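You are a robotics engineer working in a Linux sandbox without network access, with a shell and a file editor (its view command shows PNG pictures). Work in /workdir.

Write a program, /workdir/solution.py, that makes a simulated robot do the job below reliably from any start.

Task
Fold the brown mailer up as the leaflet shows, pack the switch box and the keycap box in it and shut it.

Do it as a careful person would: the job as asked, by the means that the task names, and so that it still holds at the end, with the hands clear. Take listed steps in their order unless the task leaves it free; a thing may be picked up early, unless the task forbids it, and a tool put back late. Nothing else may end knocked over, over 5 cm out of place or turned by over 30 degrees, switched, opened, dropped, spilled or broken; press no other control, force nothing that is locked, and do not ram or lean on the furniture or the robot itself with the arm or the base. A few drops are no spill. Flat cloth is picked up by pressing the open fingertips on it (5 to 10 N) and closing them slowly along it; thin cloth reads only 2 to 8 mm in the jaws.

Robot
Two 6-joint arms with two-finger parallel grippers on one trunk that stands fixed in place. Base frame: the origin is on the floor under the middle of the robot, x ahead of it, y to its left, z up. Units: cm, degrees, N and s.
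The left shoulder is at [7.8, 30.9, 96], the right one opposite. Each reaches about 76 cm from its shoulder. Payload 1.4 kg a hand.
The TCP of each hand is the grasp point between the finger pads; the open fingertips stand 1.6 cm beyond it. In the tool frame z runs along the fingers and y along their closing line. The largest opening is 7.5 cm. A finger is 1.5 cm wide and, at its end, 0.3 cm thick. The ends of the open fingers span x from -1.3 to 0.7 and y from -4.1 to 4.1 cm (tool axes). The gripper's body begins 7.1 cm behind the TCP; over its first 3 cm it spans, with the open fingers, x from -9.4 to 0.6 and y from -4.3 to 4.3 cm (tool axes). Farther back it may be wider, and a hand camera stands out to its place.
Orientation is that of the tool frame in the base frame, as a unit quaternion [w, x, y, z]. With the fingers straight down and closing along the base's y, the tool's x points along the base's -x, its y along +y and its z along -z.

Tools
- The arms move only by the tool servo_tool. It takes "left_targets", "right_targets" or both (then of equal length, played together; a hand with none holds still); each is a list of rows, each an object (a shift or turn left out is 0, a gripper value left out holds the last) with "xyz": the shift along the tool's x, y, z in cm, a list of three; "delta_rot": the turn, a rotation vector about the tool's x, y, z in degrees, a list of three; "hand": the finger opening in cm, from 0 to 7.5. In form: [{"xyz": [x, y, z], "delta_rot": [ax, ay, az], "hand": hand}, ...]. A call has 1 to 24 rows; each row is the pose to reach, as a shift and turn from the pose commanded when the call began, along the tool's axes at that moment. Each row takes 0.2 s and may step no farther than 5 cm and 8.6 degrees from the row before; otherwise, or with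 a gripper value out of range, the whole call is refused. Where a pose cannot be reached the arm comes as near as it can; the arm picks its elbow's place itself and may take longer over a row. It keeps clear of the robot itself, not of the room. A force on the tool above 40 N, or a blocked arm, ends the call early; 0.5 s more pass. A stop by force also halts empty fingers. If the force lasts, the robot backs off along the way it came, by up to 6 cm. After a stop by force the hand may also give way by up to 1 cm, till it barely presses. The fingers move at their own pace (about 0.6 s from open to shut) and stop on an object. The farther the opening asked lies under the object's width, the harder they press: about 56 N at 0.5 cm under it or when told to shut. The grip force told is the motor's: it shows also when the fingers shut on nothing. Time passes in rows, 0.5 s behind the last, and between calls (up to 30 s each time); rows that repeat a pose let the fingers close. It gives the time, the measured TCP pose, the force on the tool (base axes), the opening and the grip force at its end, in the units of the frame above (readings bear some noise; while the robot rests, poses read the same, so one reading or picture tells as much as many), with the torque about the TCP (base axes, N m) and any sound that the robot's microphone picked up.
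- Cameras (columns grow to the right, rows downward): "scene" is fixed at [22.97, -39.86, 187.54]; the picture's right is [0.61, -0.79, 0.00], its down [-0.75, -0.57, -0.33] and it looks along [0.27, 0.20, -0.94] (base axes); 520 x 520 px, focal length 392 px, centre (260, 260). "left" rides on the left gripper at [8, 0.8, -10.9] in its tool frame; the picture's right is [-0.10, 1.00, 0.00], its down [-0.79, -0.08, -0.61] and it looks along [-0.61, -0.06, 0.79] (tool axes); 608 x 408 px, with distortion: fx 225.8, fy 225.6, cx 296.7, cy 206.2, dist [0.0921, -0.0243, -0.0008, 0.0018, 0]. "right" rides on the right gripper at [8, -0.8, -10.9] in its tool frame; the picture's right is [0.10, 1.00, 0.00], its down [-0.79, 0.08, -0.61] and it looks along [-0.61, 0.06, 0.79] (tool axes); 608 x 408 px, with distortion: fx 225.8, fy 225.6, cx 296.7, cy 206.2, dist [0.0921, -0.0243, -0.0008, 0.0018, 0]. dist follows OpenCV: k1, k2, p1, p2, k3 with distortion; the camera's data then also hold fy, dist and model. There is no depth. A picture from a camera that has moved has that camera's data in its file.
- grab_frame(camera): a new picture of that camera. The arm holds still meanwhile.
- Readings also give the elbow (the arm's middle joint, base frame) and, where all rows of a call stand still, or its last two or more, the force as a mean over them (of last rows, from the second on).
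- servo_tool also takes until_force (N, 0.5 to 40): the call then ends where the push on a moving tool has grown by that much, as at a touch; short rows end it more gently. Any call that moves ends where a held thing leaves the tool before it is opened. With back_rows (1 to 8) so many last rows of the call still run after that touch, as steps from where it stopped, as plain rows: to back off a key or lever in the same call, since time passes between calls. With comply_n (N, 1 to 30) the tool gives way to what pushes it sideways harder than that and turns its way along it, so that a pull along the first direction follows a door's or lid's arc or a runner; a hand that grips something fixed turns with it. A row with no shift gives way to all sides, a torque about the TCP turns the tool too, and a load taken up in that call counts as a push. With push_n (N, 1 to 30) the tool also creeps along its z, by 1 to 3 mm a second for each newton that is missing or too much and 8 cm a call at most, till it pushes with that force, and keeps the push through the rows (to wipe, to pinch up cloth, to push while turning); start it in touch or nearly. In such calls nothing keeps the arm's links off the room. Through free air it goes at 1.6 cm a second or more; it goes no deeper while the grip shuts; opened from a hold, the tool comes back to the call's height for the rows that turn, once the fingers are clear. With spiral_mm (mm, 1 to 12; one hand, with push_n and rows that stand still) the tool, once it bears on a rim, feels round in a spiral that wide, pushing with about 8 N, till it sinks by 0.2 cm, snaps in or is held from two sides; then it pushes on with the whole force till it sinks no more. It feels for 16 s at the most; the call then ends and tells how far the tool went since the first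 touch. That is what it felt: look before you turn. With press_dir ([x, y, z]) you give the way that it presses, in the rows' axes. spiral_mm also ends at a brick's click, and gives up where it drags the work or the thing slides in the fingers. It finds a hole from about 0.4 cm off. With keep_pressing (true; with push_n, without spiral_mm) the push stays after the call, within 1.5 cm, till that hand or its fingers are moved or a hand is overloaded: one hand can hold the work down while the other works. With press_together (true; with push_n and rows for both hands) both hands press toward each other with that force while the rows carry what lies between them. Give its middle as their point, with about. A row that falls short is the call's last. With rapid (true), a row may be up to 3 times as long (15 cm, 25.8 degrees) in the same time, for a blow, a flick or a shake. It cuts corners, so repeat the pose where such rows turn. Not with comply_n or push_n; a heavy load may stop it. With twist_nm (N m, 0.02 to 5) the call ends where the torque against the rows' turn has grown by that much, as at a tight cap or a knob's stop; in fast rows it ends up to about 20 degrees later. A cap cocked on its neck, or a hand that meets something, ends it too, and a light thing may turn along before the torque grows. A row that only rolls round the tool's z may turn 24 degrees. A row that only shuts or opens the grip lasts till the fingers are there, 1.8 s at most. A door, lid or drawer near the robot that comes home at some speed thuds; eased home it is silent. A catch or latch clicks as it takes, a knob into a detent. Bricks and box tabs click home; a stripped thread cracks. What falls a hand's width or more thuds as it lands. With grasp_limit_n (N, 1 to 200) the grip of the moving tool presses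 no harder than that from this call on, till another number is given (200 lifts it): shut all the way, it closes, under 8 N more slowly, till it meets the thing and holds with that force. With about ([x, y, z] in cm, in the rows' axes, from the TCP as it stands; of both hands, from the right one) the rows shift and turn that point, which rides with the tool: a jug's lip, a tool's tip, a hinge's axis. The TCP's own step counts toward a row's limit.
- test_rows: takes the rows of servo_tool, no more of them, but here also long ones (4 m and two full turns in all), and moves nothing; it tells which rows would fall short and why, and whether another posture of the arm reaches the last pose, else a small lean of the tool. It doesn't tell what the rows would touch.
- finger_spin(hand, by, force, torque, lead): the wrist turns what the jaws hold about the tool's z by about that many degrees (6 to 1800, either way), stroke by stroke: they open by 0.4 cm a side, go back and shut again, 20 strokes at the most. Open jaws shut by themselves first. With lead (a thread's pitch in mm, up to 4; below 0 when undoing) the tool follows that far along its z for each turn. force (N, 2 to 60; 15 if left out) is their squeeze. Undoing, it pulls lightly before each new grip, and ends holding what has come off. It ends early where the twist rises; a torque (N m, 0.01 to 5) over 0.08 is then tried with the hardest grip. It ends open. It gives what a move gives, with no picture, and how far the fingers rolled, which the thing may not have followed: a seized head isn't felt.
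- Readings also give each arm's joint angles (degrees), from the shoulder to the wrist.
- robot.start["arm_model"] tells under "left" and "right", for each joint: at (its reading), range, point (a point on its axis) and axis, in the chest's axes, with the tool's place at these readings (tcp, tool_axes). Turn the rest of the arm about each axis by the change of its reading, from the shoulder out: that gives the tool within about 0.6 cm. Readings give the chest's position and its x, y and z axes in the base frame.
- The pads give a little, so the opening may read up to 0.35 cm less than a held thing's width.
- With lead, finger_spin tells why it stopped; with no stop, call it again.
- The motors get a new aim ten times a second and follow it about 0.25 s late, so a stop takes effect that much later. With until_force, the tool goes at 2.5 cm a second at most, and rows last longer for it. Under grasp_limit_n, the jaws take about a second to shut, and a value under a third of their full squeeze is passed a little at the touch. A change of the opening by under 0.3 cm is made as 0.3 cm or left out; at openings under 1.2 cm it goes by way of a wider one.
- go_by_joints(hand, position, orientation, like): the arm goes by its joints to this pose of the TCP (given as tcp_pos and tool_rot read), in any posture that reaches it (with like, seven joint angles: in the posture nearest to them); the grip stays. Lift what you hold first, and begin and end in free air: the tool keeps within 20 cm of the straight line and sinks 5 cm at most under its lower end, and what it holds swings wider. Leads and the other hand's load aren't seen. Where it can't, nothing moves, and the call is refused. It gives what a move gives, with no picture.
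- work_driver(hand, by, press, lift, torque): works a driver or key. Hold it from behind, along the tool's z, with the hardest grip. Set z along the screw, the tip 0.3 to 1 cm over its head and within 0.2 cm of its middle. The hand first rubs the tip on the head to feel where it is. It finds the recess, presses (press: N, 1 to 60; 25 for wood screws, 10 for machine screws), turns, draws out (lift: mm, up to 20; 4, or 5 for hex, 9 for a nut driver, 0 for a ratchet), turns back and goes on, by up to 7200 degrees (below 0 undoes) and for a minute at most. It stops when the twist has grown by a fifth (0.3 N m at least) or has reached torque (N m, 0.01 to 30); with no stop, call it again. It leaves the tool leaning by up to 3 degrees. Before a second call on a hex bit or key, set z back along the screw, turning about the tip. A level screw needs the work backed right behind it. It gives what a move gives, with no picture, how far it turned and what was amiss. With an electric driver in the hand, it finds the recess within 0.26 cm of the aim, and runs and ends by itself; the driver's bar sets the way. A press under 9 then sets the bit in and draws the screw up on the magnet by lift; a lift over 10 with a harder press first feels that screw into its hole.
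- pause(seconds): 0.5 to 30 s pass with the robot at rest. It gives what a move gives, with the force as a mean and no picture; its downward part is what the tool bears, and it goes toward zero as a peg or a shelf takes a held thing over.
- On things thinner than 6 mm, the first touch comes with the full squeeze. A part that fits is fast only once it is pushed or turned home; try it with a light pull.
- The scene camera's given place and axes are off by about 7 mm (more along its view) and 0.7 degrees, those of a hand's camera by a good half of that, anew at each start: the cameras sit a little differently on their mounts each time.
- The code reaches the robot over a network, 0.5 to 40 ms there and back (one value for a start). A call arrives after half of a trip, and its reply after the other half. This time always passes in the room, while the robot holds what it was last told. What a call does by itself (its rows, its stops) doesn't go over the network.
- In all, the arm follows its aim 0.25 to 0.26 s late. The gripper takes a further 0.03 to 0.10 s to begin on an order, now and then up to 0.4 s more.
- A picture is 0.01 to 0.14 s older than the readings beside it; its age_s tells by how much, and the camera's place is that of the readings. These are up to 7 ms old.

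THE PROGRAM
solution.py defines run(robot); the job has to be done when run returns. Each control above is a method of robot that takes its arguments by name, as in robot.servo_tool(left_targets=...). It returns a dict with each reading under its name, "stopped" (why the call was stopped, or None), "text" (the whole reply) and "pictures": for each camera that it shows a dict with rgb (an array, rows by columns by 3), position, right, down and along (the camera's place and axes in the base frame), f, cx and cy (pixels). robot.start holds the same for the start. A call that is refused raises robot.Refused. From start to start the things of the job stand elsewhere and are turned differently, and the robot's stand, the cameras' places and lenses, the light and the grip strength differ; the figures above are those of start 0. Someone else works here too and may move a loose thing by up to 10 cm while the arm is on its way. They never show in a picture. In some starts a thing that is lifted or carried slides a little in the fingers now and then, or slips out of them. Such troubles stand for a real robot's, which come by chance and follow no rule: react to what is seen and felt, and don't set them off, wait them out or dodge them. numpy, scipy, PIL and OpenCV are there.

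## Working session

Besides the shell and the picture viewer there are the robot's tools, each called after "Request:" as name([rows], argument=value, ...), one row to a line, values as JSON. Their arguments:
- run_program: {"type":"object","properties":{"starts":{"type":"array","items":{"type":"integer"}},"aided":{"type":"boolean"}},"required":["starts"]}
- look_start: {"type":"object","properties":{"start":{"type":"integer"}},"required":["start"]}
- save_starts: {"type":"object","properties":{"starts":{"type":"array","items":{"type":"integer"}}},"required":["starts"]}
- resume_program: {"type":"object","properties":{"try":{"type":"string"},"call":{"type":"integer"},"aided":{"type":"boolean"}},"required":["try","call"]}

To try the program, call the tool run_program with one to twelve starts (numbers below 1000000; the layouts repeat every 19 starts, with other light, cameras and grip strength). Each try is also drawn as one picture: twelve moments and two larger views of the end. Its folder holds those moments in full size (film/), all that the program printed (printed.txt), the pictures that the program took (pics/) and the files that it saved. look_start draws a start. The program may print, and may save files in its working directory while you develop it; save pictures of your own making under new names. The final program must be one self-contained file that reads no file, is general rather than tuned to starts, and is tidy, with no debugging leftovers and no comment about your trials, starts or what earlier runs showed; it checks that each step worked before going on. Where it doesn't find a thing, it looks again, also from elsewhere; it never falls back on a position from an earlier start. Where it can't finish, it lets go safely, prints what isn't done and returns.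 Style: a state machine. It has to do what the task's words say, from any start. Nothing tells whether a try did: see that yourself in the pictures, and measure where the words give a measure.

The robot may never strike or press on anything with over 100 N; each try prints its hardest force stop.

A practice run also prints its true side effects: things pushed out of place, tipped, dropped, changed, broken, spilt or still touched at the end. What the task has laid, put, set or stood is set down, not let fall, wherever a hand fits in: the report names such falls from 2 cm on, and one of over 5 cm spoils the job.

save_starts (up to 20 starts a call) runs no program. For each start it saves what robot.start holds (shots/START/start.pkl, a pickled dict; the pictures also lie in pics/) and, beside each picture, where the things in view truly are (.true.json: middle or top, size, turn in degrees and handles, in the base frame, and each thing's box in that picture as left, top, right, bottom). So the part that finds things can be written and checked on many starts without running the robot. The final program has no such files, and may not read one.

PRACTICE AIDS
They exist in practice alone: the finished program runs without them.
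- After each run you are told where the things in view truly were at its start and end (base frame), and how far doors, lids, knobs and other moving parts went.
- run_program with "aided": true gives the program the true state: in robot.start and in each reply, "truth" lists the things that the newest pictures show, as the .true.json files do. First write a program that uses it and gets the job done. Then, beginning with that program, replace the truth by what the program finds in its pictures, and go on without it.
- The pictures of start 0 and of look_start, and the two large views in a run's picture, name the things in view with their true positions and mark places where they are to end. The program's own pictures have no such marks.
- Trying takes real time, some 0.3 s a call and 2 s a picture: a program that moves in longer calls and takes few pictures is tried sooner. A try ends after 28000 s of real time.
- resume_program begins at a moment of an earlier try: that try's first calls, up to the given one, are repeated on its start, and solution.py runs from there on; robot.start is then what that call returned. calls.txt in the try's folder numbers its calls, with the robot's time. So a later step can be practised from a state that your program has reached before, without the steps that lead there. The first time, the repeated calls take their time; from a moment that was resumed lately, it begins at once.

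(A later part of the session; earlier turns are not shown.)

```bash
cd /workdir; sed -n 1,400p src/e_job.py
```

```text
# ---------------------------------------------------------------- the job

PARK = Aim((33, 35, 96), lean(0, 10, 0), 7.5)
TURN = 43            # the mailer's heading while a hand reaches round its walls


def footprint(polygons, mask=None):
    """The cells of the table map that the polygons cover."""
    mask = np.zeros(CELLS.shape[:2], np.uint8) if mask is None else mask
    for polygon in polygons:
        cv2.fillPoly(mask, [np.int32(8 * (polygon[:, :2] - CELLS[0, 0, :2])[:, ::-1])], 1, shift=3)
    return mask


class Job:
    """The state machine: each state does one step, and what is seen after it decides on the next."""

    TRIES = {"survey": 5, "calibrate": 4, "clear_table": 8, "place": 10, "pack": 8}

    def __init__(self, robot):
        self.robot, self.rig = robot, Rig(robot)
        self.sight, self.mailer = Sight(self.rig), Mailer(45, 0, 0)
        self.left, self.right = self.hands = [Hand(name, self.rig, self.mailer) for name in HANDS]
        self.boxes = [Box("switch box", 9.0, 4.6, "yellow"), Box("keycap box", 8.5, 4.0, "purple")]
        self.views, self.free, self.spot = [], None, None
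        self.cleared, self.tries = False, {}
        self.state = ("survey",)

    def other(self, hand):
        return self.right if hand is self.left else self.left

    # ------------------------------------------------------------ looking

    def look(self, *hands, slack=(1.0, 1.0, 3.0)):
        """Update the mailer from these hands' pictures; gives how far it lay from where it was thought to be."""
        mailer, views = self.mailer, [self.sight.view(hand.name) for hand in hands]
        before, fold = mailer.pose.copy(), dict(mailer.fold)
        best = self.sight.track(mailer, views, slack), mailer.pose, mailer.fold
        if best[0] < 0.65:
            mailer.fold = fold
            grid = (centre + np.arange(-reach, reach + 1, reach / 2) for centre, reach in zip(before, (10, 10, 36)))
            for mailer.pose in self.sight.search(mailer, views, *grid)[:3]:
                mailer.fold = dict(fold)
                best = max(best, (self.sight.track(mailer, views, (3, 3, 8)), mailer.pose, mailer.fold), key=lambda b: b[0])
        if best[0] < 0.5:
            mailer.pose, mailer.fold = before, fold
            raise Setback("the mailer isn't to be seen")
        _, mailer.pose, mailer.fold = best
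        return np.abs((mailer.pose - before) / (1, 1, 4)).max()

    def approach(self, hand, *path):
        """Take a free hand along a path, and look from its end till the mailer is where it is thought to be."""
        for _ in range(3):
            hand.go(*path)
            self.rig.anchor(hand.name)
            path = path[-1:]
            if self.look(hand) < 1.5:
                return
        raise Setback("the mailer doesn't stay where it was seen")

    def park(self, *hands):
        self.rig.move({hand.name: hand.mirrored(PARK) for hand in hands})

    def leave(self, hand):
        """Let go of the mailer and draw the hand back along its fingers."""
        if hand.holding:
            here, hand.holding = hand.here(), False
            here = here.shifted(0, 0 if hand.arm.gap < 0.08 else min(hand.arm.gap + 2.3, 7.5))
            hand.relax()
            hand.knead(here, here, here, backed(here, 1), backed(here, 10), speed=12)

    def survey(self):
        """Find the flat blank."""
        tries = self.tries[self.state]
        spot = Aim((33 + 3 * (tries % 2 == 0), (17, 28, 13)[(tries - 1) % 3], 103), lean(0, 15 + 3 * tries, 0), 7.5)
        self.rig.move({hand.name: hand.mirrored(spot) for hand in self.hands})
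        self.views = [self.sight.view(name) for name in HANDS]
        for pose in self.sight.search(self.mailer, self.views, range(34, 62, 7), range(-28, 29, 7), range(-180, 180, 24))[:3]:
            self.mailer.pose = pose
            for view in self.views:
                view.R, view.t, _ = view.eye.pose(view.q)
            if self.sight.fit(self.mailer, self.views, (5, 5, 10), {}, WIDE, sway=8) > 0.75:
                return ("calibrate",)
        return ("survey",)

    def calibrate(self):
        """Learn where the hands and their cameras truly are, from pictures of the blank in several postures."""
        for hand in self.hands:
            self.park(self.other(hand))
            middle = vec(np.clip(self.mailer.pose[0] + 2, 44, 49), np.clip(hand.sign * self.mailer.pose[1], 0, 12), TABLE)
            for R in (slant(-14, 22), slant(4, 44), slant(42, 8), lean(-90, 36, -85), lean(-20, 14, -40), lean(0, 25, 28)):
                camera = middle - 33 * R @ vec(-0.34, 0, 0.94)
                camera[0] = max(camera[0], 23)
                hand.travel(hand.mirrored(Aim(camera + R @ vec(-8, 0, 12.3), R, 7.5)))
                self.views.append(self.sight.view(hand.name))
                if self.sight.fit(self.mailer, self.views[-1:], (0.01, 0.01, 0.01), {}, WIDE, sway=12) < 0.6:
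                    self.views.pop()
                    break
        self.park(*self.hands)
        found = self.sight.fit(self.mailer, self.views, (2, 2, 4), {}, (4, 3, 3, 2), learn=True)
        sway = max(np.linalg.norm(view.eye.pose(view.q)[1] - view.t) for view in self.views)
        for hand in self.hands:
            hand.arm.resync()
        if len(self.views) < 14 or found < 0.7 or sway > 0.8:
            return ("survey",)
        self.choose_spot()
        return ("clear_table",)

    def choose_spot(self):
        """Map the free table, and choose where the mailer is folded."""
        for box in self.boxes:
            box.pose = self.sight.find_box(box, self.views)
        taken = footprint(self.mailer.polygons() + [box.corners(box.pose)[:4] for box in self.boxes if box.pose is not None])
        free = np.uint8(self.sight.bare_table(self.views)) | cv2.dilate(taken, np.ones((7, 7), np.uint8))
        self.free = cv2.morphologyEx(free, cv2.MORPH_CLOSE, np.ones((5, 5), np.uint8))
        ys = CELLS[0, :, 1]
        blocked = ys[self.free[38:60].mean(0) < 0.6]
        right, left = max(blocked[blocked < -15], default=-60), min(blocked[blocked > 15], default=60)
        self.free[:, (ys <= right) | (ys >= left)] = 0
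        self.spot = vec(46, min(max(0, right + 29), max(left - 32, (left + right) / 2)))
        self.views = []

    # ------------------------------------------------------------ the boxes

    def find_box(self, box, hand):
        """Look for a box from above, first where it was last seen."""
        last = [] if box.pose is None else [(box.pose[0] - 6, hand.sign * box.pose[1], 92), (box.pose[0] - 9, hand.sign * box.pose[1], 101)]
        for x, y, z in last + [(36, 26, 101), (36, 8, 101), (46, 20, 101), (38, 40, 101), (40, -4, 101)]:
            p = vec(min(x, 48), hand.sign * y, z)
            hand.travel(Aim(p, hand.natural(p + (z - TABLE) / 3 * U), 7.5))
            pose = self.sight.find_box(box, [self.sight.view(hand.name)])
            if pose is not None:
                box.pose = pose
                return True
        return False

    @staticmethod
    def box_grip(box, pose, lift=0.0, grip=None, forward=22):
        """The aim, in the base frame, of a hand that holds the box at pose."""
        return Aim((*pose[:2], box.base + 0.85 + lift), lean(pose[2], forward, pose[2]), grip)

    def handy(self, hand, pose):
        """The pose with its heading turned, if need be, to the end that suits the hand's wrist."""
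        toward = np.degrees(np.arctan2(pose[1] - 30 * hand.sign, pose[0] - 6))
        return vec(*pose[:2], toward + (pose[2] - toward + 90) % 180 - 90)

    def pick(self, box, hand):
        """Grip a box across its width and lift it clear of the table."""
        if not self.find_box(box, hand):
            raise Setback(f"the {box.name} isn't to be seen")
        for _ in range(3):
            box.pose = self.handy(hand, box.pose)
            hand.travel(self.box_grip(box, box.pose, 10, 7.5), self.box_grip(box, box.pose, 6, 7.5, 12))
            self.rig.anchor(hand.name)
            before, pose = box.pose, self.sight.find_box(box, [self.sight.view(hand.name)])
            if pose is None:
                raise Setback(f"the {box.name} is gone from under the hand")
            box.pose = vec(*pose[:2], before[2] + (pose[2] - before[2] + 90) % 180 - 90)
            if np.abs((box.pose - before) / (1, 1, 10)).max() < 1.5:
                break
        else:
            raise Setback(f"the {box.name} doesn't stay where it was seen")
        hand.travel(self.box_grip(box, box.pose, 2.5, box.width + 2), settle=True)
        low = self.box_grip(box, box.pose)
        hand.travel(low, speed=6, settle=True)
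        self.rig.move({hand.name: gripping(low, 0, 6)}, grasp_limit_n=20)
        hand.travel(low.shifted(1.0 * UP), speed=5)
        self.check_box(box, hand)

    def check_box(self, box, hand):
        if abs(hand.arm.gap - box.width + 0.1) > 0.45:
            raise Setback(f"the {box.name} isn't in the jaws")

    def set_down(self, box, hand, low):
        """Lower the box till the hand is at low, and let go."""
        hand.travel(low.shifted(1.5 * UP), speed=6, settle=True)
        self.check_box(box, hand)
        hand.travel(low, speed=2, settle=True)
        if hand.arm.miss()[2] < -1:
            raise Setback(f"the {box.name} rests on something")
        self.rig.move({hand.name: gripping(low, box.width + 0.7, 4)}, grasp_limit_n=200)
        hand.travel(low.shifted(3 * UP), low.shifted(8 * UP), speed=10)

    def room(self, box):
        """For each cell of the table, how far it is from all that the folding sweeps and from other things."""
        trial, mask = Mailer(0, 0, 0), np.zeros_like(self.free)
        stops = np.array([self.mailer.pose, self.swung(), (*self.spot, -5), (*self.spot, TURN)])
        for a, b in zip(stops, stops[1:]):
            for trial.pose in np.linspace(a, b, 25):
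                footprint(trial.polygons(), mask)
        footprint([np.array([(-4, -26), (4, -26), (4, 26), (-4, 26)]) + self.spot], mask)
        footprint([other.corners(other.pose)[:4] for other in self.boxes if other is not box and other.pose is not None], mask)
        return cv2.distanceTransform(1 - mask, cv2.DIST_L2, 5), cv2.distanceTransform(self.free, cv2.DIST_L2, 5)

    def clear_table(self):
        """Move a box out of the way of the folding, if one is in it."""
        for box, hand in zip(self.boxes, self.hands):
            if box.pose is None and not self.find_box(box, hand):
                raise Setback(f"the {box.name} isn't to be seen")
            swept, free = self.room(box)

            def margin(pose, distances):
                rim = np.linspace(box.corners(pose)[:4], np.roll(box.corners(pose)[:4], 1, 0), 5)[..., :2] - CELLS[0, 0, :2]
                return cv2.remap(distances, np.float32(rim[..., 1]), np.float32(rim[..., 0]), cv2.INTER_LINEAR).min()
            if margin(box.pose, swept) > 0.8:
                continue
            start = self.handy(hand, box.pose)
            poses = [vec(x, hand.sign * y, start[2] + turn) for x in np.arange(34, 66, 1.5) for y in np.arange(8, 46, 1.5)
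                     for turn in range(-90, 91, 30)]
            poses.sort(key=lambda pose: -min(margin(pose, swept), margin(pose, free) - 0.5, 2.5)
                       + 0.02 * np.linalg.norm((pose - start) / (1, 1, 10)))
            goal = next(pose for pose in poses if hand.reaches(self.box_grip(box, pose, 7, forward=14)))
            self.pick(box, hand)
            goal[2] = box.pose[2] + (goal[2] - box.pose[2] + 90) % 180 - 90
            if not hand.reaches(self.box_grip(box, goal, 7, forward=14)):
                goal[2] -= 180 * np.sign(goal[2] - box.pose[2])
            height = 1.0 if min(margin(pose, free) for pose in np.linspace(box.pose, goal, 12)) > 0.5 else 5.5
            hand.travel(self.box_grip(box, box.pose, height), self.box_grip(box, goal, height), speed=12)
            self.set_down(box, hand, self.box_grip(box, goal, -0.1))
            box.pose = goal
            self.park(hand)
        self.cleared = True

    # ------------------------------------------------------------ placing the blank

    def nudge(self, corners, goal):
        """Slide the blank to goal with fingertips in the corners between its ears and its side panels.

        corners gives for each hand the signs of its corner's u and v.
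        """
        mailer, hands = self.mailer, list(corners)

        def aims(gap, height, down=0.0):
            result, (turned, t) = {}, mailer.place()
            for hand, signs in corners.items():
                signs = vec(*signs, 0)
                p = turned @ (signs * (5.2, 13.3, 0)) + t
                R = hand.natural(p)
                size = np.abs(turned.T @ R[:, :2]) @ (0.6, 0.35)
                result[hand.name] = Aim(p + turned @ (signs * (size + gap)) + (height + size[2]) * UP, R, 0, -down * UP)
            return result
        for _ in range(3):
            self.rig.move(aims(0.8, 10))
            for hand in hands:
                self.rig.anchor(hand.name)
            if self.look(*hands) < 1.5:
                break
        self.rig.move(aims(0.8, 1.2))
        self.rig.settle([hand.name for hand in hands])
        path = [aims(0.8, 0.1, 2)]
        self.rig.move(path[0], 2)
        for mailer.pose in np.linspace(mailer.pose, goal, 9):
            path.append(aims(0.05, 0.1, 2))
            for name, aim in path[-1].items():
                aim.force += 2 * unit(aim.p - path[-2][name].p + 1e-6 * UP)
        self.rig.move({name: [step[name] for step in path[1:]] for name in path[0]}, 5)
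        self.rig.move({name: [aims(0.6, 0.3)[name], aims(1, 10)[name]] for name in path[0]})
        self.look(*hands, slack=(2, 2, 6))

    def swung(self):
        """The pose of a blank that lies crosswise, once a fingertip has swung it round; else its pose as it is."""
        pose = self.mailer.pose
        pose[2] = wrap(pose[2])
        if abs(pose[2]) < 42:
            return pose
        yaw, pivot = np.sign(pose[2]) * max(abs(pose[2]) - 55, 28), vec(5, -10.8 * np.sign(pose[2]), 0)
        return vec(*pose[:2] + ((rot(UP, pose[2]) - rot(UP, yaw)) @ pivot)[:2], yaw)

    def place(self):
        """Bring the blank toward its spot: swing it round with one hand, or slide it between both."""
        pose, goal = self.mailer.pose, self.swung()
        if goal is not pose:
            corner = pose[1] + (rot(UP, pose[2]) @ (-5.2, 13.3 * np.sign(pose[2]), 0))[1]
            hand = self.left if corner + 10 * np.sign(pose[2]) > 0 else self.right
            self.park(self.other(hand))
            return self.nudge({hand: (-1, np.sign(pose[2]))}, goal)
        goal = vec(*self.spot, -5)
        turn = np.radians(goal[2] - pose[2])
        du, dv, _ = rot(UP, -(goal[2] + pose[2]) / 2) @ (goal - pose) + 4.5 * turn * V

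        def least_push(ends):
            twist = (144 * turn - (5.2 * ends[int(dv > 0)] - 4.5) * dv) / 26.6
            return min(ends[0] * (twist - du / 2), -ends[1] * (twist + du / 2))
        ends = max(((1, 1), (1, -1), (-1, 1), (-1, -1)), key=least_push)
        self.nudge({hand: (end, hand.sign) for hand, end in zip(self.hands, ends)}, goal)

    # ------------------------------------------------------------ the front and back walls

    def hold_floor(self, hand, u):
        spot = Aim((u, 4, 0.45), slant(np.interp(hand.sign * self.mailer.pose[2], [-45, 0], [8, 20]), 14 + abs(self.mailer.pose[2]) / 3), 0)
        self.approach(hand, spot.shifted(12 * UP, 0))
        hand.go(spot.shifted(1.5 * UP), settle=True)
        hand.holding = True
        hand.go(spot, spot.shifted(0, force=-12 * UP), speed=2)

    def peel(self, hand, wall, top):
        """Bend an ear up off the table by pressing a fingertip against its end and lifting."""
        u = 7.3 if wall == "back" else -7.3

        def edge(angle, out=0.0, z=0.0, inward=0.0, lift=0.0, down=0.0):
            c, s = polar(angle)
            p = (u, 8.5 + (4.8 + out) * c + MID * s, MID + (4.8 + out) * s - MID * c + z)
            return by_finger(p, slant(8, 5), 4.5, 1, (0, -inward * c - lift * s, lift * c - inward * s - down))
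        self.approach(hand, edge(0, 1, 9))
        hand.go(edge(0, 0.8, 1.2), settle=True)
        hand.go(edge(0, 0.8), edge(0, 0.8, down=1.5), speed=2)
        hand.go(edge(0, inward=1, down=1.5), edge(0, inward=4, down=1.5), speed=1.5)
        hand.go(*(edge(angle, inward=4, lift=min(angle / 15, 1.2)) for angle in (0, 5, 10, 20, 30, 40, 50, top)), speed=4)
        hand.go(edge(top), edge(top, 2, 2), speed=8)
        hand.expect(14, **{wall + "_ear": 24})

    def take_ear(self, hand, wall, u, R, top):
        """Get a finger under an ear, which is peeled up first if it lies flat."""
        under = by_finger((u, 11.2, 0.75), R, 3.3, 1)
        for _ in range(3):
            if hand.angle(wall + "_ear") < 17:
                self.peel(hand, wall, top)
            self.approach(hand, under.shifted(vec(0, 4, 6), 3.3))
            if hand.angle(wall + "_ear") >= 17:
                hand.go(under.shifted(vec(0, 3.5, 0.2)), settle=True)
                hand.go(under, speed=5)
                return
        raise Setback(f"the {wall} ear stays flat")

    def check_pinch(self, hand, what, least=0.1, most=0.45):
        if not least < hand.arm.gap < most:
            raise Setback(f"the jaws read {hand.arm.gap:.2f} cm at {what}")

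    def lift_front(self):
        """Bend the front wall up off the table by its ear."""
        hand = self.left

        def ear(angle, grip=0):
            return Aim(hand.on("front_ear", -7.4, 10.7, MID, front_ear=42, front=angle), rot(V, angle) @ slant(48, 42), grip)
        self.hold_floor(self.right, -3)
        self.take_ear(hand, "front", -7.4, slant(46, 40), 60)
        hand.go(*gripping(ear(0), 0, 5))
        self.check_pinch(hand, "the front ear")
        hand.go(*(ear(angle).shifted(0, 0, -min(angle / 15, 2) * UP) for angle in (15, 30, 45, 58, 68)), speed=4)
        hand.go(ear(50), *gripping(ear(33), 0, 1), *gripping(ear(33), 3, 3), backed(ear(33, 3), 6), speed=8)
        hand.expect(12, front=27, front_ear=24)
        self.leave(self.right)
        self.park(self.right)
        self.look(hand)

    @staticmethod
    def front_grip(angle, grip=0, down=0.0, r=2.2, aside=False):
        """A pinch on the front wall, r from its crease; aside leaves room for the other hand."""
        (c, s), (v, r, inward) = polar(angle), (4.5, max(r, 3), 42) if aside else (3, r, 28)
        return Aim((-5.15 - r * c, v, MID + r * s), rot(V, max(angle, 45) - 90) @ crosswise(inward), grip, -down * UP)

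    def hold_front(self, hand, aside=False):
        """Pinch the front wall, coming down along it from its edge."""
        def at(angle, grip=0, r=2.2):
            return self.front_grip(angle, grip, r=r, aside=aside)
        self.approach(hand, at(hand.angle("front"), r=7.5).shifted(vec(0, 3, 5), 4.5))
        angle = hand.angle("front")
        hand.go(at(angle, 4.5, 7.3), settle=True)
        hand.holding = True
        hand.go(at(angle + 2, 4.5, 5), at(max(angle, 40), 2.6, 3.6), at(max(angle, 45), 1.8), *gripping(at(max(angle, 45)), 0), speed=6)
        self.check_pinch(hand, "the front wall")

    def carry(self, hand, yaw, aim):
        """Slide the mailer, held with the hand at aim, to its spot and to a heading."""
        path, start = [], self.mailer.pose.copy()
        for self.mailer.pose in np.linspace(start, (*self.spot, yaw), 2 + int(abs(yaw - start[2]) / 12))[1:]:
            path.append(hand.world(aim))
        hand.travel(*path, speed=8, settle=True)

    def fold_front(self):
        """Turn the mailer by its front wall, and bend the wall well over so that it stays up."""
        hand = self.left
        self.hold_front(hand)
        hand.go(self.front_grip(60, down=2), self.front_grip(75, down=2), speed=5)
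        self.carry(hand, TURN, self.front_grip(60))
        hand.go(*(self.front_grip(angle, down=3) for angle in (75, 100, 120, 135, 146)), speed=4)
        self.robot.pause(seconds=14)
        hand.go(self.front_grip(120, down=2), self.front_grip(88, down=1), speed=4)
        self.leave(hand)
        hand.expect(8, front=85, front_ear=0)
        self.approach(hand, Aim((0, 17, 13), slant(20, 5), 4.5))

    def fold_back(self):
        """Swing the back wall and the lid up by the back ear."""
        hand = self.left

        def ear(angle, grip=0, down=0.0):
            bend = np.interp(angle, [0, 45, 80, 120, 150], [55, 22, 0, -15, -28])
            return Aim(hand.on("back_ear", 8.6, 11.3, MID, back_ear=bend, back=angle),
                       rot(V, -angle) @ slant(90 - bend, -32), grip, -down * UP)
        self.hold_floor(self.right, 1.5)
        self.take_ear(hand, "back", 8.6, slant(42, -20), 65)
        hand.go(ear(0, 2.5), *gripping(ear(0), 0), speed=5)
        self.check_pinch(hand, "the back ear")
        self.leave(self.right)
        self.park(self.right)
        path, yaw = [], self.mailer.pose[2]
        for angle in (*range(10, 151, 10), 154):
```

```bash
cd /workdir; sed -n 400,800p src/e_job.py
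```

```text
        for angle in (*range(10, 151, 10), 154):
            self.mailer.pose[2] = np.interp(angle, [10, 60], [yaw, 15])
            path.append(hand.world(ear(angle, down=np.interp(angle, [0, 30, 100, 150], [0, 3, 3, 5]))))
        hand.travel(*path, speed=4)
        self.robot.pause(seconds=14)
        hand.go(ear(130, down=4), ear(105, down=3), ear(85, down=2), speed=5)
        hand.go(*gripping(ear(85), 3, 3), backed(ear(85, 3), 7))
        hand.expect(10, back=85, back_ear=-4)
        hand.expect(5, lid=3)
        hand.expect(9, wing=0)
        self.approach(hand, Aim((1, 19, 15), slant(38, 8), 7.5))

    # ------------------------------------------------------------ the ears and the side walls

    def push_ear(self, hand, wall):
        """Push an ear in, far past square, so that it springs back to about square."""
        name, sign = wall + "_ear", 1 if wall == "back" else -1
        inward, forward = {"back": ((54, 54, 53, 44, 21, 8), (17, 22, 29, 37, 44, 50)),
                           "front": ((10, 10, 20, 25, 30, 30), (42, 40, 35, 30, 25, 18))}[wall]

        def behind(angle, force=0.0):
            R = slant(*(np.interp(angle, np.arange(0, 151, 30), turns) for turns in (inward, forward)))
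            c, s = polar(angle)
            return Aim(hand.on(name, 7.75 * sign, 11.9, -0.5, **{name: angle}), R, 0, (-sign * force * c, -force * s, 0))
        self.approach(hand, behind(min(hand.angle(name), 60) - 25).shifted(vec(0, 5, 7), 0))
        first = min(hand.angle(name), 60) - 25
        hand.go(behind(first).shifted(vec(0, 3, 3)), behind(first), speed=10)
        hand.go(*(behind(angle, np.clip(angle / 50, 0, 2.5)) for angle in np.linspace(first, 155, 12)[1:]), speed=4)
        self.robot.pause(seconds=8)
        hand.go(behind(135, 1), *map(behind, (120, 100, 80)), speed=8)
        hand.go(backed(behind(80), 8))
        hand.expect(20, **{name: 85})
        hand.expect(8, back=75)

    def steady(self, holder, down=0.0):
        """Have a hand hold the front wall upright, with the mailer square on its spot; gives that hand's aim."""
        hold = self.front_grip(91, down=down, aside=True)
        if not holder.holding:
            self.park(self.other(holder))
            self.hold_front(holder, aside=True)
            holder.go(hold.shifted(0))
            holder.expect(3, front=90)
            self.carry(holder, 0, hold.shifted(0))
        holder.go(hold)
        return hold

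    def fold_ears(self, index):
        """Fold in both ears of one side."""
        hand = self.hands[index]
        self.leave(hand)
        self.steady(self.other(hand), 2)
        for wall in ("back", "front"):
            if hand.angle(wall + "_ear") < 70:
                self.push_ear(hand, wall)
        self.approach(hand, Aim((-2, 15, 12), slant(25, 20), 5))

    def right_back(self, hand):
        """Push the lid till the back wall is upright."""
        def behind(angle, out=0.0):
            R = slant(62, 30)
            return Aim(vec(5.15, 7.3 + out, MID) + rot(V, -angle) @ vec(18.8, 0, -MID) + 3 * R[:, 2] - 0.65 * R[:, 0], R, 0)
        first = min(hand.angle("back") + 0.7 * hand.angle("lid"), 80) - 10
        hand.go(behind(first + 20, 10), behind(first, 7))
        hand.go(behind(first), behind(85), behind(102), speed=8)
        hand.go(behind(80), behind(80, 7), speed=10)
        hand.expect(5, back=85, lid=2)

    def roll_side(self, hand, holder, loose, hold):
        """Raise a side panel, roll it over the ears and down inside, and click its tab home."""
        def outside(angle):
            bend = max(angle - 90, 0)
            top = min(0.8 * bend, 88)
            r = np.interp(angle, [90, 130, 200, 227, 247], [3.8, 3.2, 3.2, 4, 5.1])
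            off = np.interp(angle, [0, 40, 150, 180, 230], [0.8, 0.45, 0.35, 0.1, 0])
            R = slant(np.interp(angle, [0, 40, 90, 180, 220], [45, 44, 30, 5, 0]), np.interp(angle, [0, 40, 90, 130], [5, 12, 30, 38]))
            force = np.interp(angle, [0, 20, 90, 105, 200, 247], [0, 1.2, 1.5, 2.8, 3.2, 2.5])
            return by_finger(hand.on("inner", -0.7, 15.32 + r, -off, outer=angle - bend, top=top, inner=bend - top), R,
                             np.interp(angle, [135, 175, 215, 247], [0, 7, 7, 4]), -1, force * vec(0, -polar(angle)[1], polar(angle)[0]))
        pivot, tilt = vec(0, 21, 0), rot(U, -8)
        under = Aim((0, 23.3, 1.3), slant(44, 5), 0)
        self.approach(hand, Aim((0, 24, 13), slant(44, 5), 0))
        holder.go(Aim(tilt @ (hold.p - pivot) + pivot, tilt @ hold.R, 0), speed=5, settle=True)
        hand.go(under.shifted(2 * UP), settle=True)
        hand.go(under, under.shifted(-4.1 * V), speed=4)
        holder.go(loose.shifted(0), loose, speed=4)
        hand.go(*map(outside, (15, 30, 45, 60, 75, 90)), speed=5)
        holder.go(hold, speed=4)
        hand.go(*map(outside, (110, 130, 150, 165, 180, 195, 210, 227, 237, 247)), speed=4)
        hand.expect(12, outer=90, top=82, inner=80)
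        self.latch(hand)

    def latch(self, hand):
        """Squeeze the double wall and press it down till its tab clicks into the floor."""
        def wall(z, grip, down=0.0):
            return Aim((-0.4, 8.5, z), slant(0, 38), grip, -down * UP)
        hand.holding = True
        for grip in (1.0, 1.05, 0.9, 1.1):
            self.rig.heard = ""
            hand.knead(*gripping(wall(1.9, 2.2), 2.2, 2), *gripping(wall(1.9, grip), grip, 5))
            if "click" not in self.rig.heard:
                hand.knead(wall(0.5, None, 6), speed=2)
            hand.knead(*gripping(wall(1, 2.5), 2.5, 3))
            if "click" in self.rig.heard:
                hand.expect(0, outer=90, top=80, inner=99, front_ear=89.5, back_ear=89.5, front=89.5, back=89.5)
                hand.latched = True
                return
        raise Setback("the side wall's tab doesn't click in")

    def fold_side(self, index):
        """Lock a side wall over its ears, while the other hand holds the front wall or the wall that is locked."""
        hand = self.hands[index]
        holder = self.other(hand)
        self.leave(hand)
        if holder.latched:
            loose = hold = Aim((0.7, 8.55, 1), slant(0, 36), 0, -2 * UP)
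            if not holder.holding:
                self.park(hand)
                self.hold_side(holder)
            holder.go(*gripping(hold, 2, 3), *gripping(hold, 0, 5))
            self.check_pinch(holder, "the side wall", 0.6, 1.2)
        else:
            loose, hold = self.front_grip(82, down=5, aside=True), self.steady(holder, 5)
            self.right_back(hand)
        self.roll_side(hand, holder, loose, hold)
        if holder.latched:
            self.leave(hand)
            self.leave(holder)
            self.park(*self.hands)

    # ------------------------------------------------------------ packing

    def turn(self, yaw):
        """Bring the folded mailer to its spot and a heading by its front wall; each hand works the headings of its own side."""
        grip, clear = self.front_grip(90, r=3.2), Aim((-9, 12, 16), crosswise(28), 2.6)
        for _ in range(2):
            now = self.mailer.pose[2]
            if np.abs((self.mailer.pose - (*self.spot, yaw)) / (3, 3, 7)).max() < 1:
                return
            hand = self.left if (now if abs(now) > 15 else yaw + now) > 0 else self.right
            self.park(self.other(hand))
            self.approach(hand, clear, backed(grip.shifted(0, 2.6), 9))
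            hand.go(backed(grip.shifted(0, 2.6), 4.5), settle=True)
            hand.holding = True
            hand.go(grip.shifted(0), *gripping(grip, 0), speed=7)
            self.check_pinch(hand, "the front wall")
            self.carry(hand, yaw * (hand.sign * yaw > 0), grip)
            self.leave(hand)
            hand.go(clear)

    def pack(self, index):
        """Turn the mailer so that the wrist clears its lid, and lay a box in its middle."""
        box, hand = self.boxes[index], self.hands[index]
        self.turn(hand.sign * TURN)
        self.park(self.other(hand))
        self.pick(box, hand)
        hand.travel(self.box_grip(box, box.pose, 7), speed=12)
        below = BOARD + box.HEIGHT * sum(other.packed for other in self.boxes)

        def over(u, v, z, tilt):
            return Aim((u, v, z + 0.85), rot(V, -tilt) @ crosswise(22))
        self.approach(hand, over(-6, 14, 9, 15), over(-2, 4, 9, 15))
        self.check_box(box, hand)
        hand.go(over(0, 0, 7.5, 8), settle=True)
        self.set_down(box, hand, hand.world(over(0, 0, below, 5)))
        box.packed = True
        hand.go(over(-3, 4, 11, 15), over(-6, 14, 13, 15))

    # ------------------------------------------------------------ the lid

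    def hold_side(self, hand):
        def wall(grip, z, u=-2.2, down=0.0):
            return Aim((u, 8.5, z), slant(0, 48), grip, -down * UP)
        self.approach(hand, wall(3.2, 12, -6))
        hand.go(wall(3.2, 8, -3.5), settle=True)
        hand.holding = True
        hand.go(wall(3.2, 4.2), *gripping(wall(0, 4.2), 0), wall(0, 4.2, down=3), speed=8)
        self.check_pinch(hand, "the side wall", 0.6, 1.2)

    def hold_lid(self, hand):
        """Pinch the lid from the side, reaching across its flat wing."""
        def lid(v, grip, lift=0.0):
            angle = hand.angle("lid")
            return Aim(hand.on("lid", 13.7 + lift, v, MID, lid=angle), rot(V, -angle) @ crosswise(70), grip)
        self.approach(hand, lid(19, 5, 3))
        hand.go(lid(13.5, 5), settle=True)
        hand.holding = True
        hand.go(lid(6.3, 5), *gripping(lid(6.3, 0), 0), speed=8)
        self.check_pinch(hand, "the lid")
        hand.expect(3, lid=0)
        hand.go(lid(6.3, 0), speed=4)

    def brace(self, hand, hold):
        """Set the mailer square, and have the other hand take this hold on it unless it has one."""
        holder = self.other(hand)
        if not holder.holding:
            self.leave(hand)
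            self.turn(0)
            self.park(hand)
            hold(holder)

    @staticmethod
    def wing_grip(hand, angle, grip=0):
        lid = hand.angle("lid")
        return Aim(hand.on("wing", 14.4, 10.1, MID, wing=angle), rot(V, 1 - lid) @ lean(angle - 90, 74, angle - 90), grip)

    def hold_wing(self, hand):
        """Pinch a wing, coming along it from its edge."""
        self.approach(hand, backed(self.wing_grip(hand, min(hand.angle("wing"), 92), 4), 11))
        grip = self.wing_grip(hand, min(hand.angle("wing"), 92), 4)
        hand.go(backed(grip, 5), settle=True)
        hand.holding = True
        hand.go(grip, *gripping(grip, 0), speed=8)
        self.check_pinch(hand, "the wing")

    def bend_wing(self, index):
        """Swing a wing in, to break its crease."""
        hand = self.hands[index]
        self.brace(hand, self.hold_side)
        self.hold_wing(hand)
        hand.go(*(self.wing_grip(hand, angle) for angle in np.linspace(hand.angle("wing"), 100, 9)[1:]), speed=4)
        self.robot.pause(seconds=8)
        hand.go(self.wing_grip(hand, 80), self.wing_grip(hand, 58), speed=8)
        self.leave(hand)
        hand.expect(8, wing=57)

    def squash_wing(self, index):
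        """Sweep a bent wing round with one finger and press it flat on the lid, so that it springs back to about square."""
        hand, R = self.hands[index], crosswise(70)

        def sweep(angle, force=0.0):
            p, ahead = (hand.on("wing", 14.8, 10.7, -0.6, wing=a) for a in (angle, angle + 1))
            return by_finger(p, R, 5, -1, force * unit(ahead - p))

        def astride(grip, behind, force=0.0):
            return by_finger(hand.on("wing", 14.8, 10, MID, wing=180) + behind * U, R, grip, 1, -force * V)
        self.brace(hand, self.hold_side)
        self.approach(hand, sweep(hand.angle("wing")).shifted(vec(0, 8.5, 2), 5))
        start = hand.angle("wing")
        hand.go(sweep(start).shifted(2.5 * V), settle=True)
        for angle in np.linspace(start, 135, 5):
            hand.push(sweep(angle, min(0.5 + (angle - start) / 15, 3.5)))
        hand.go(astride(4, 0.5, 3.5), astride(3, 0.3, 3.5), speed=4)
        hand.relax()
        hand.go(*(astride(grip, 0.1, 3 * min(grip, 1)) for grip in (2, 1, 0.5, 0, 0, 0)))
        self.check_pinch(hand, "the lid and its wing", 0.35, 1.0)
        self.robot.pause(seconds=4)
        hand.knead(*(astride(grip, 0.6) for grip in (1.5, 3, 4.5, 6, 7, 7)))
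        hand.go(astride(7, 0.6).shifted(7 * V), astride(7, 0.6).shifted(vec(0, 13, 3)), speed=12)
        hand.expect(4, wing=101)
        self.look(hand)

    def bend_flap(self):
        """Pinch the tuck flap from the side and swing it over."""
        hand = self.right

        def flap(angle, lid, grip=0, force=0.0):
            return Aim(hand.on("flap", 23.6, 4.4, MID, flap=angle, lid=lid), rot(V, 2 - angle - lid) @ crosswise(66), grip, (force, 0, 0))
        self.brace(hand, self.hold_lid)
        self.approach(hand, backed(flap(hand.angle("flap"), hand.angle("lid"), 4), 12))
        start, lid = hand.angle("flap"), hand.angle("lid")
        hand.go(backed(flap(start, lid, 4), 7), settle=True)
        hand.go(flap(start, lid, 4), *gripping(flap(start, lid), 0), speed=8)
        self.check_pinch(hand, "the tuck flap")
        hand.go(*(flap(angle, -angle / 12, force=min(angle / 20, 2)) for angle in np.linspace(start, 102, 8)[1:]), speed=4)
        self.robot.pause(seconds=12)
        hand.go(flap(85, -4), flap(60, 0), *gripping(flap(60, 0), 3, 3), backed(flap(60, 0, 3), 8), speed=8)
        hand.expect(6, flap=58)

    @staticmethod
    def tucking(hand, angle, force=0.0):
        """The aim of a hand whose nearer finger bears on the flap, with the other one behind the lid."""
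        R = crosswise(56)
        return by_finger(hand.on("flap", 24.7, 1, flap=angle) - 0.7 * R[:, 0], R, 5, -1, force * rot(V, -angle) @ -U)

    def tuck(self, hand, most):
        """Push the flap down to past square."""
        self.approach(hand, self.tucking(hand, hand.angle("flap")).shifted(vec(0, 7, 4), 5))
        start = hand.angle("flap")
        hand.go(self.tucking(hand, start).shifted(2.5 * UP), settle=True)
        for angle in np.linspace(start, most, 4):
            hand.push(self.tucking(hand, angle, min(0.5 + (angle - start) / 14, 4)))

    def set_flap(self):
        """Hold the flap well over for a while, so that it gives more easily when the lid is shut."""
        hand = self.right
        self.brace(hand, self.hold_lid)
        self.tuck(hand, 120)
        self.robot.pause(seconds=12)
        hand.relax()
        hand.go(self.tucking(hand, 90), self.tucking(hand, 60), self.tucking(hand, 60).shifted(vec(0, 7, 4)), speed=10)
        hand.expect(5, flap=70)
        self.look(hand)

    def shut(self):
        """Tuck the flap in between the jaws, bring the lid down so, and press it home."""
        hand = self.left

        def caged(lid):
            R, normal = rot(V, -max(lid - 33, 0)) @ crosswise(56), rot(V, -lid) @ -U
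            front = hand.on("flap", 24.2, 1, lid=lid, flap=114)
            gap = (hand.on("lid", 17.8, 1, lid=lid) - front) @ normal / (R[:, 1] @ normal)
            force = np.interp(lid, [0, 12, 25, 40], [2, 4.5, 4, 3]) * normal + np.interp(lid, [10, 40], [4.5, 2.7]) * rot(V, -114) @ normal
            return by_finger(front - 0.7 * R[:, 0], R, gap - np.interp(lid, [30, 45], [0, 0.8]), -1, force)

        def pressing(lid, pitch, gap, force):
            R = rot(V, -pitch) @ crosswise(56)
            return by_finger(hand.on("lid", 17.8, 1, lid=lid) - 0.7 * R[:, 0], R, gap, 1, force * rot(V, -lid) @ -U)
        self.leave(self.right)
        self.turn(0)
        self.park(self.right)
        self.tuck(hand, 114)
        for lid in np.linspace(hand.angle("lid"), 68, 8):
            hand.push(caged(lid), speed=3)
        hand.relax()
        for step in ((72, 28, 4.6, 3), (76, 18, 6, 3), (82, 8, 7.4, 4), (92, 0, 7.4, 7)):
            hand.go(pressing(*step), speed=3); peek('q')
        self.robot.pause(seconds=10)
        hand.expect(15, lid=90, flap=88)
        hand.go(hand.here().shifted(vec(0, 3, 6)), Aim((-6, 14, 14), slant(25, 25), 7))
        self.look(hand)

    # ------------------------------------------------------------ the state machine

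    def next_state(self):
        """The first step that isn't done, by what is known of the mailer and the boxes."""
        mailer, fold = self.mailer, self.mailer.fold
        if not self.cleared:
            return ("clear_table",)
        if not (self.left.latched and self.right.latched):
            if fold["front"] < 18:
                off = np.abs(mailer.pose - (*self.spot, -5) - (0.5, 0, 0))
                return ("place",) if (off > (3, 4, 15)).any() else ("lift_front",)
            if fold["back"] < 55:
                return ("fold_front",) if fold["front"] < 66 else ("fold_back",)
            for index, hand in enumerate(self.hands):
                if min(hand.angle("front_ear"), hand.angle("back_ear")) < 70:
                    return ("fold_ears", index)
            return ("fold_side", int(not self.right.latched))
        for index, box in enumerate(self.boxes):
            if not box.packed:
                return ("pack", index)
        if fold["lid"] > 84:
            return None
        if fold["flap"] < 62 and max(fold["wing+"], fold["wing-"]) < 35:
            return ("bend_flap",) if fold["flap"] < 35 else ("set_flap",)
        for index in (1, 0):
            wing = self.hands[index].angle("wing")
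            if wing < 87:
                return ("bend_wing", index) if wing < 35 else ("squash_wing", index)
        return ("shut",)

    def step(self):
        name, *arguments = self.state
        self.tries[self.state] = self.tries.get(self.state, 0) + 1
        if self.tries[self.state] > self.TRIES.get(name, 4):
            self.state = None
            return
        self.state = getattr(self, name)(*arguments) or self.next_state()

    def run(self):
        while self.state:
            self.step()
        for hand in self.hands:
            self.leave(hand)
        self.park(*self.hands)


def run(robot):
    Job(robot).run()
```

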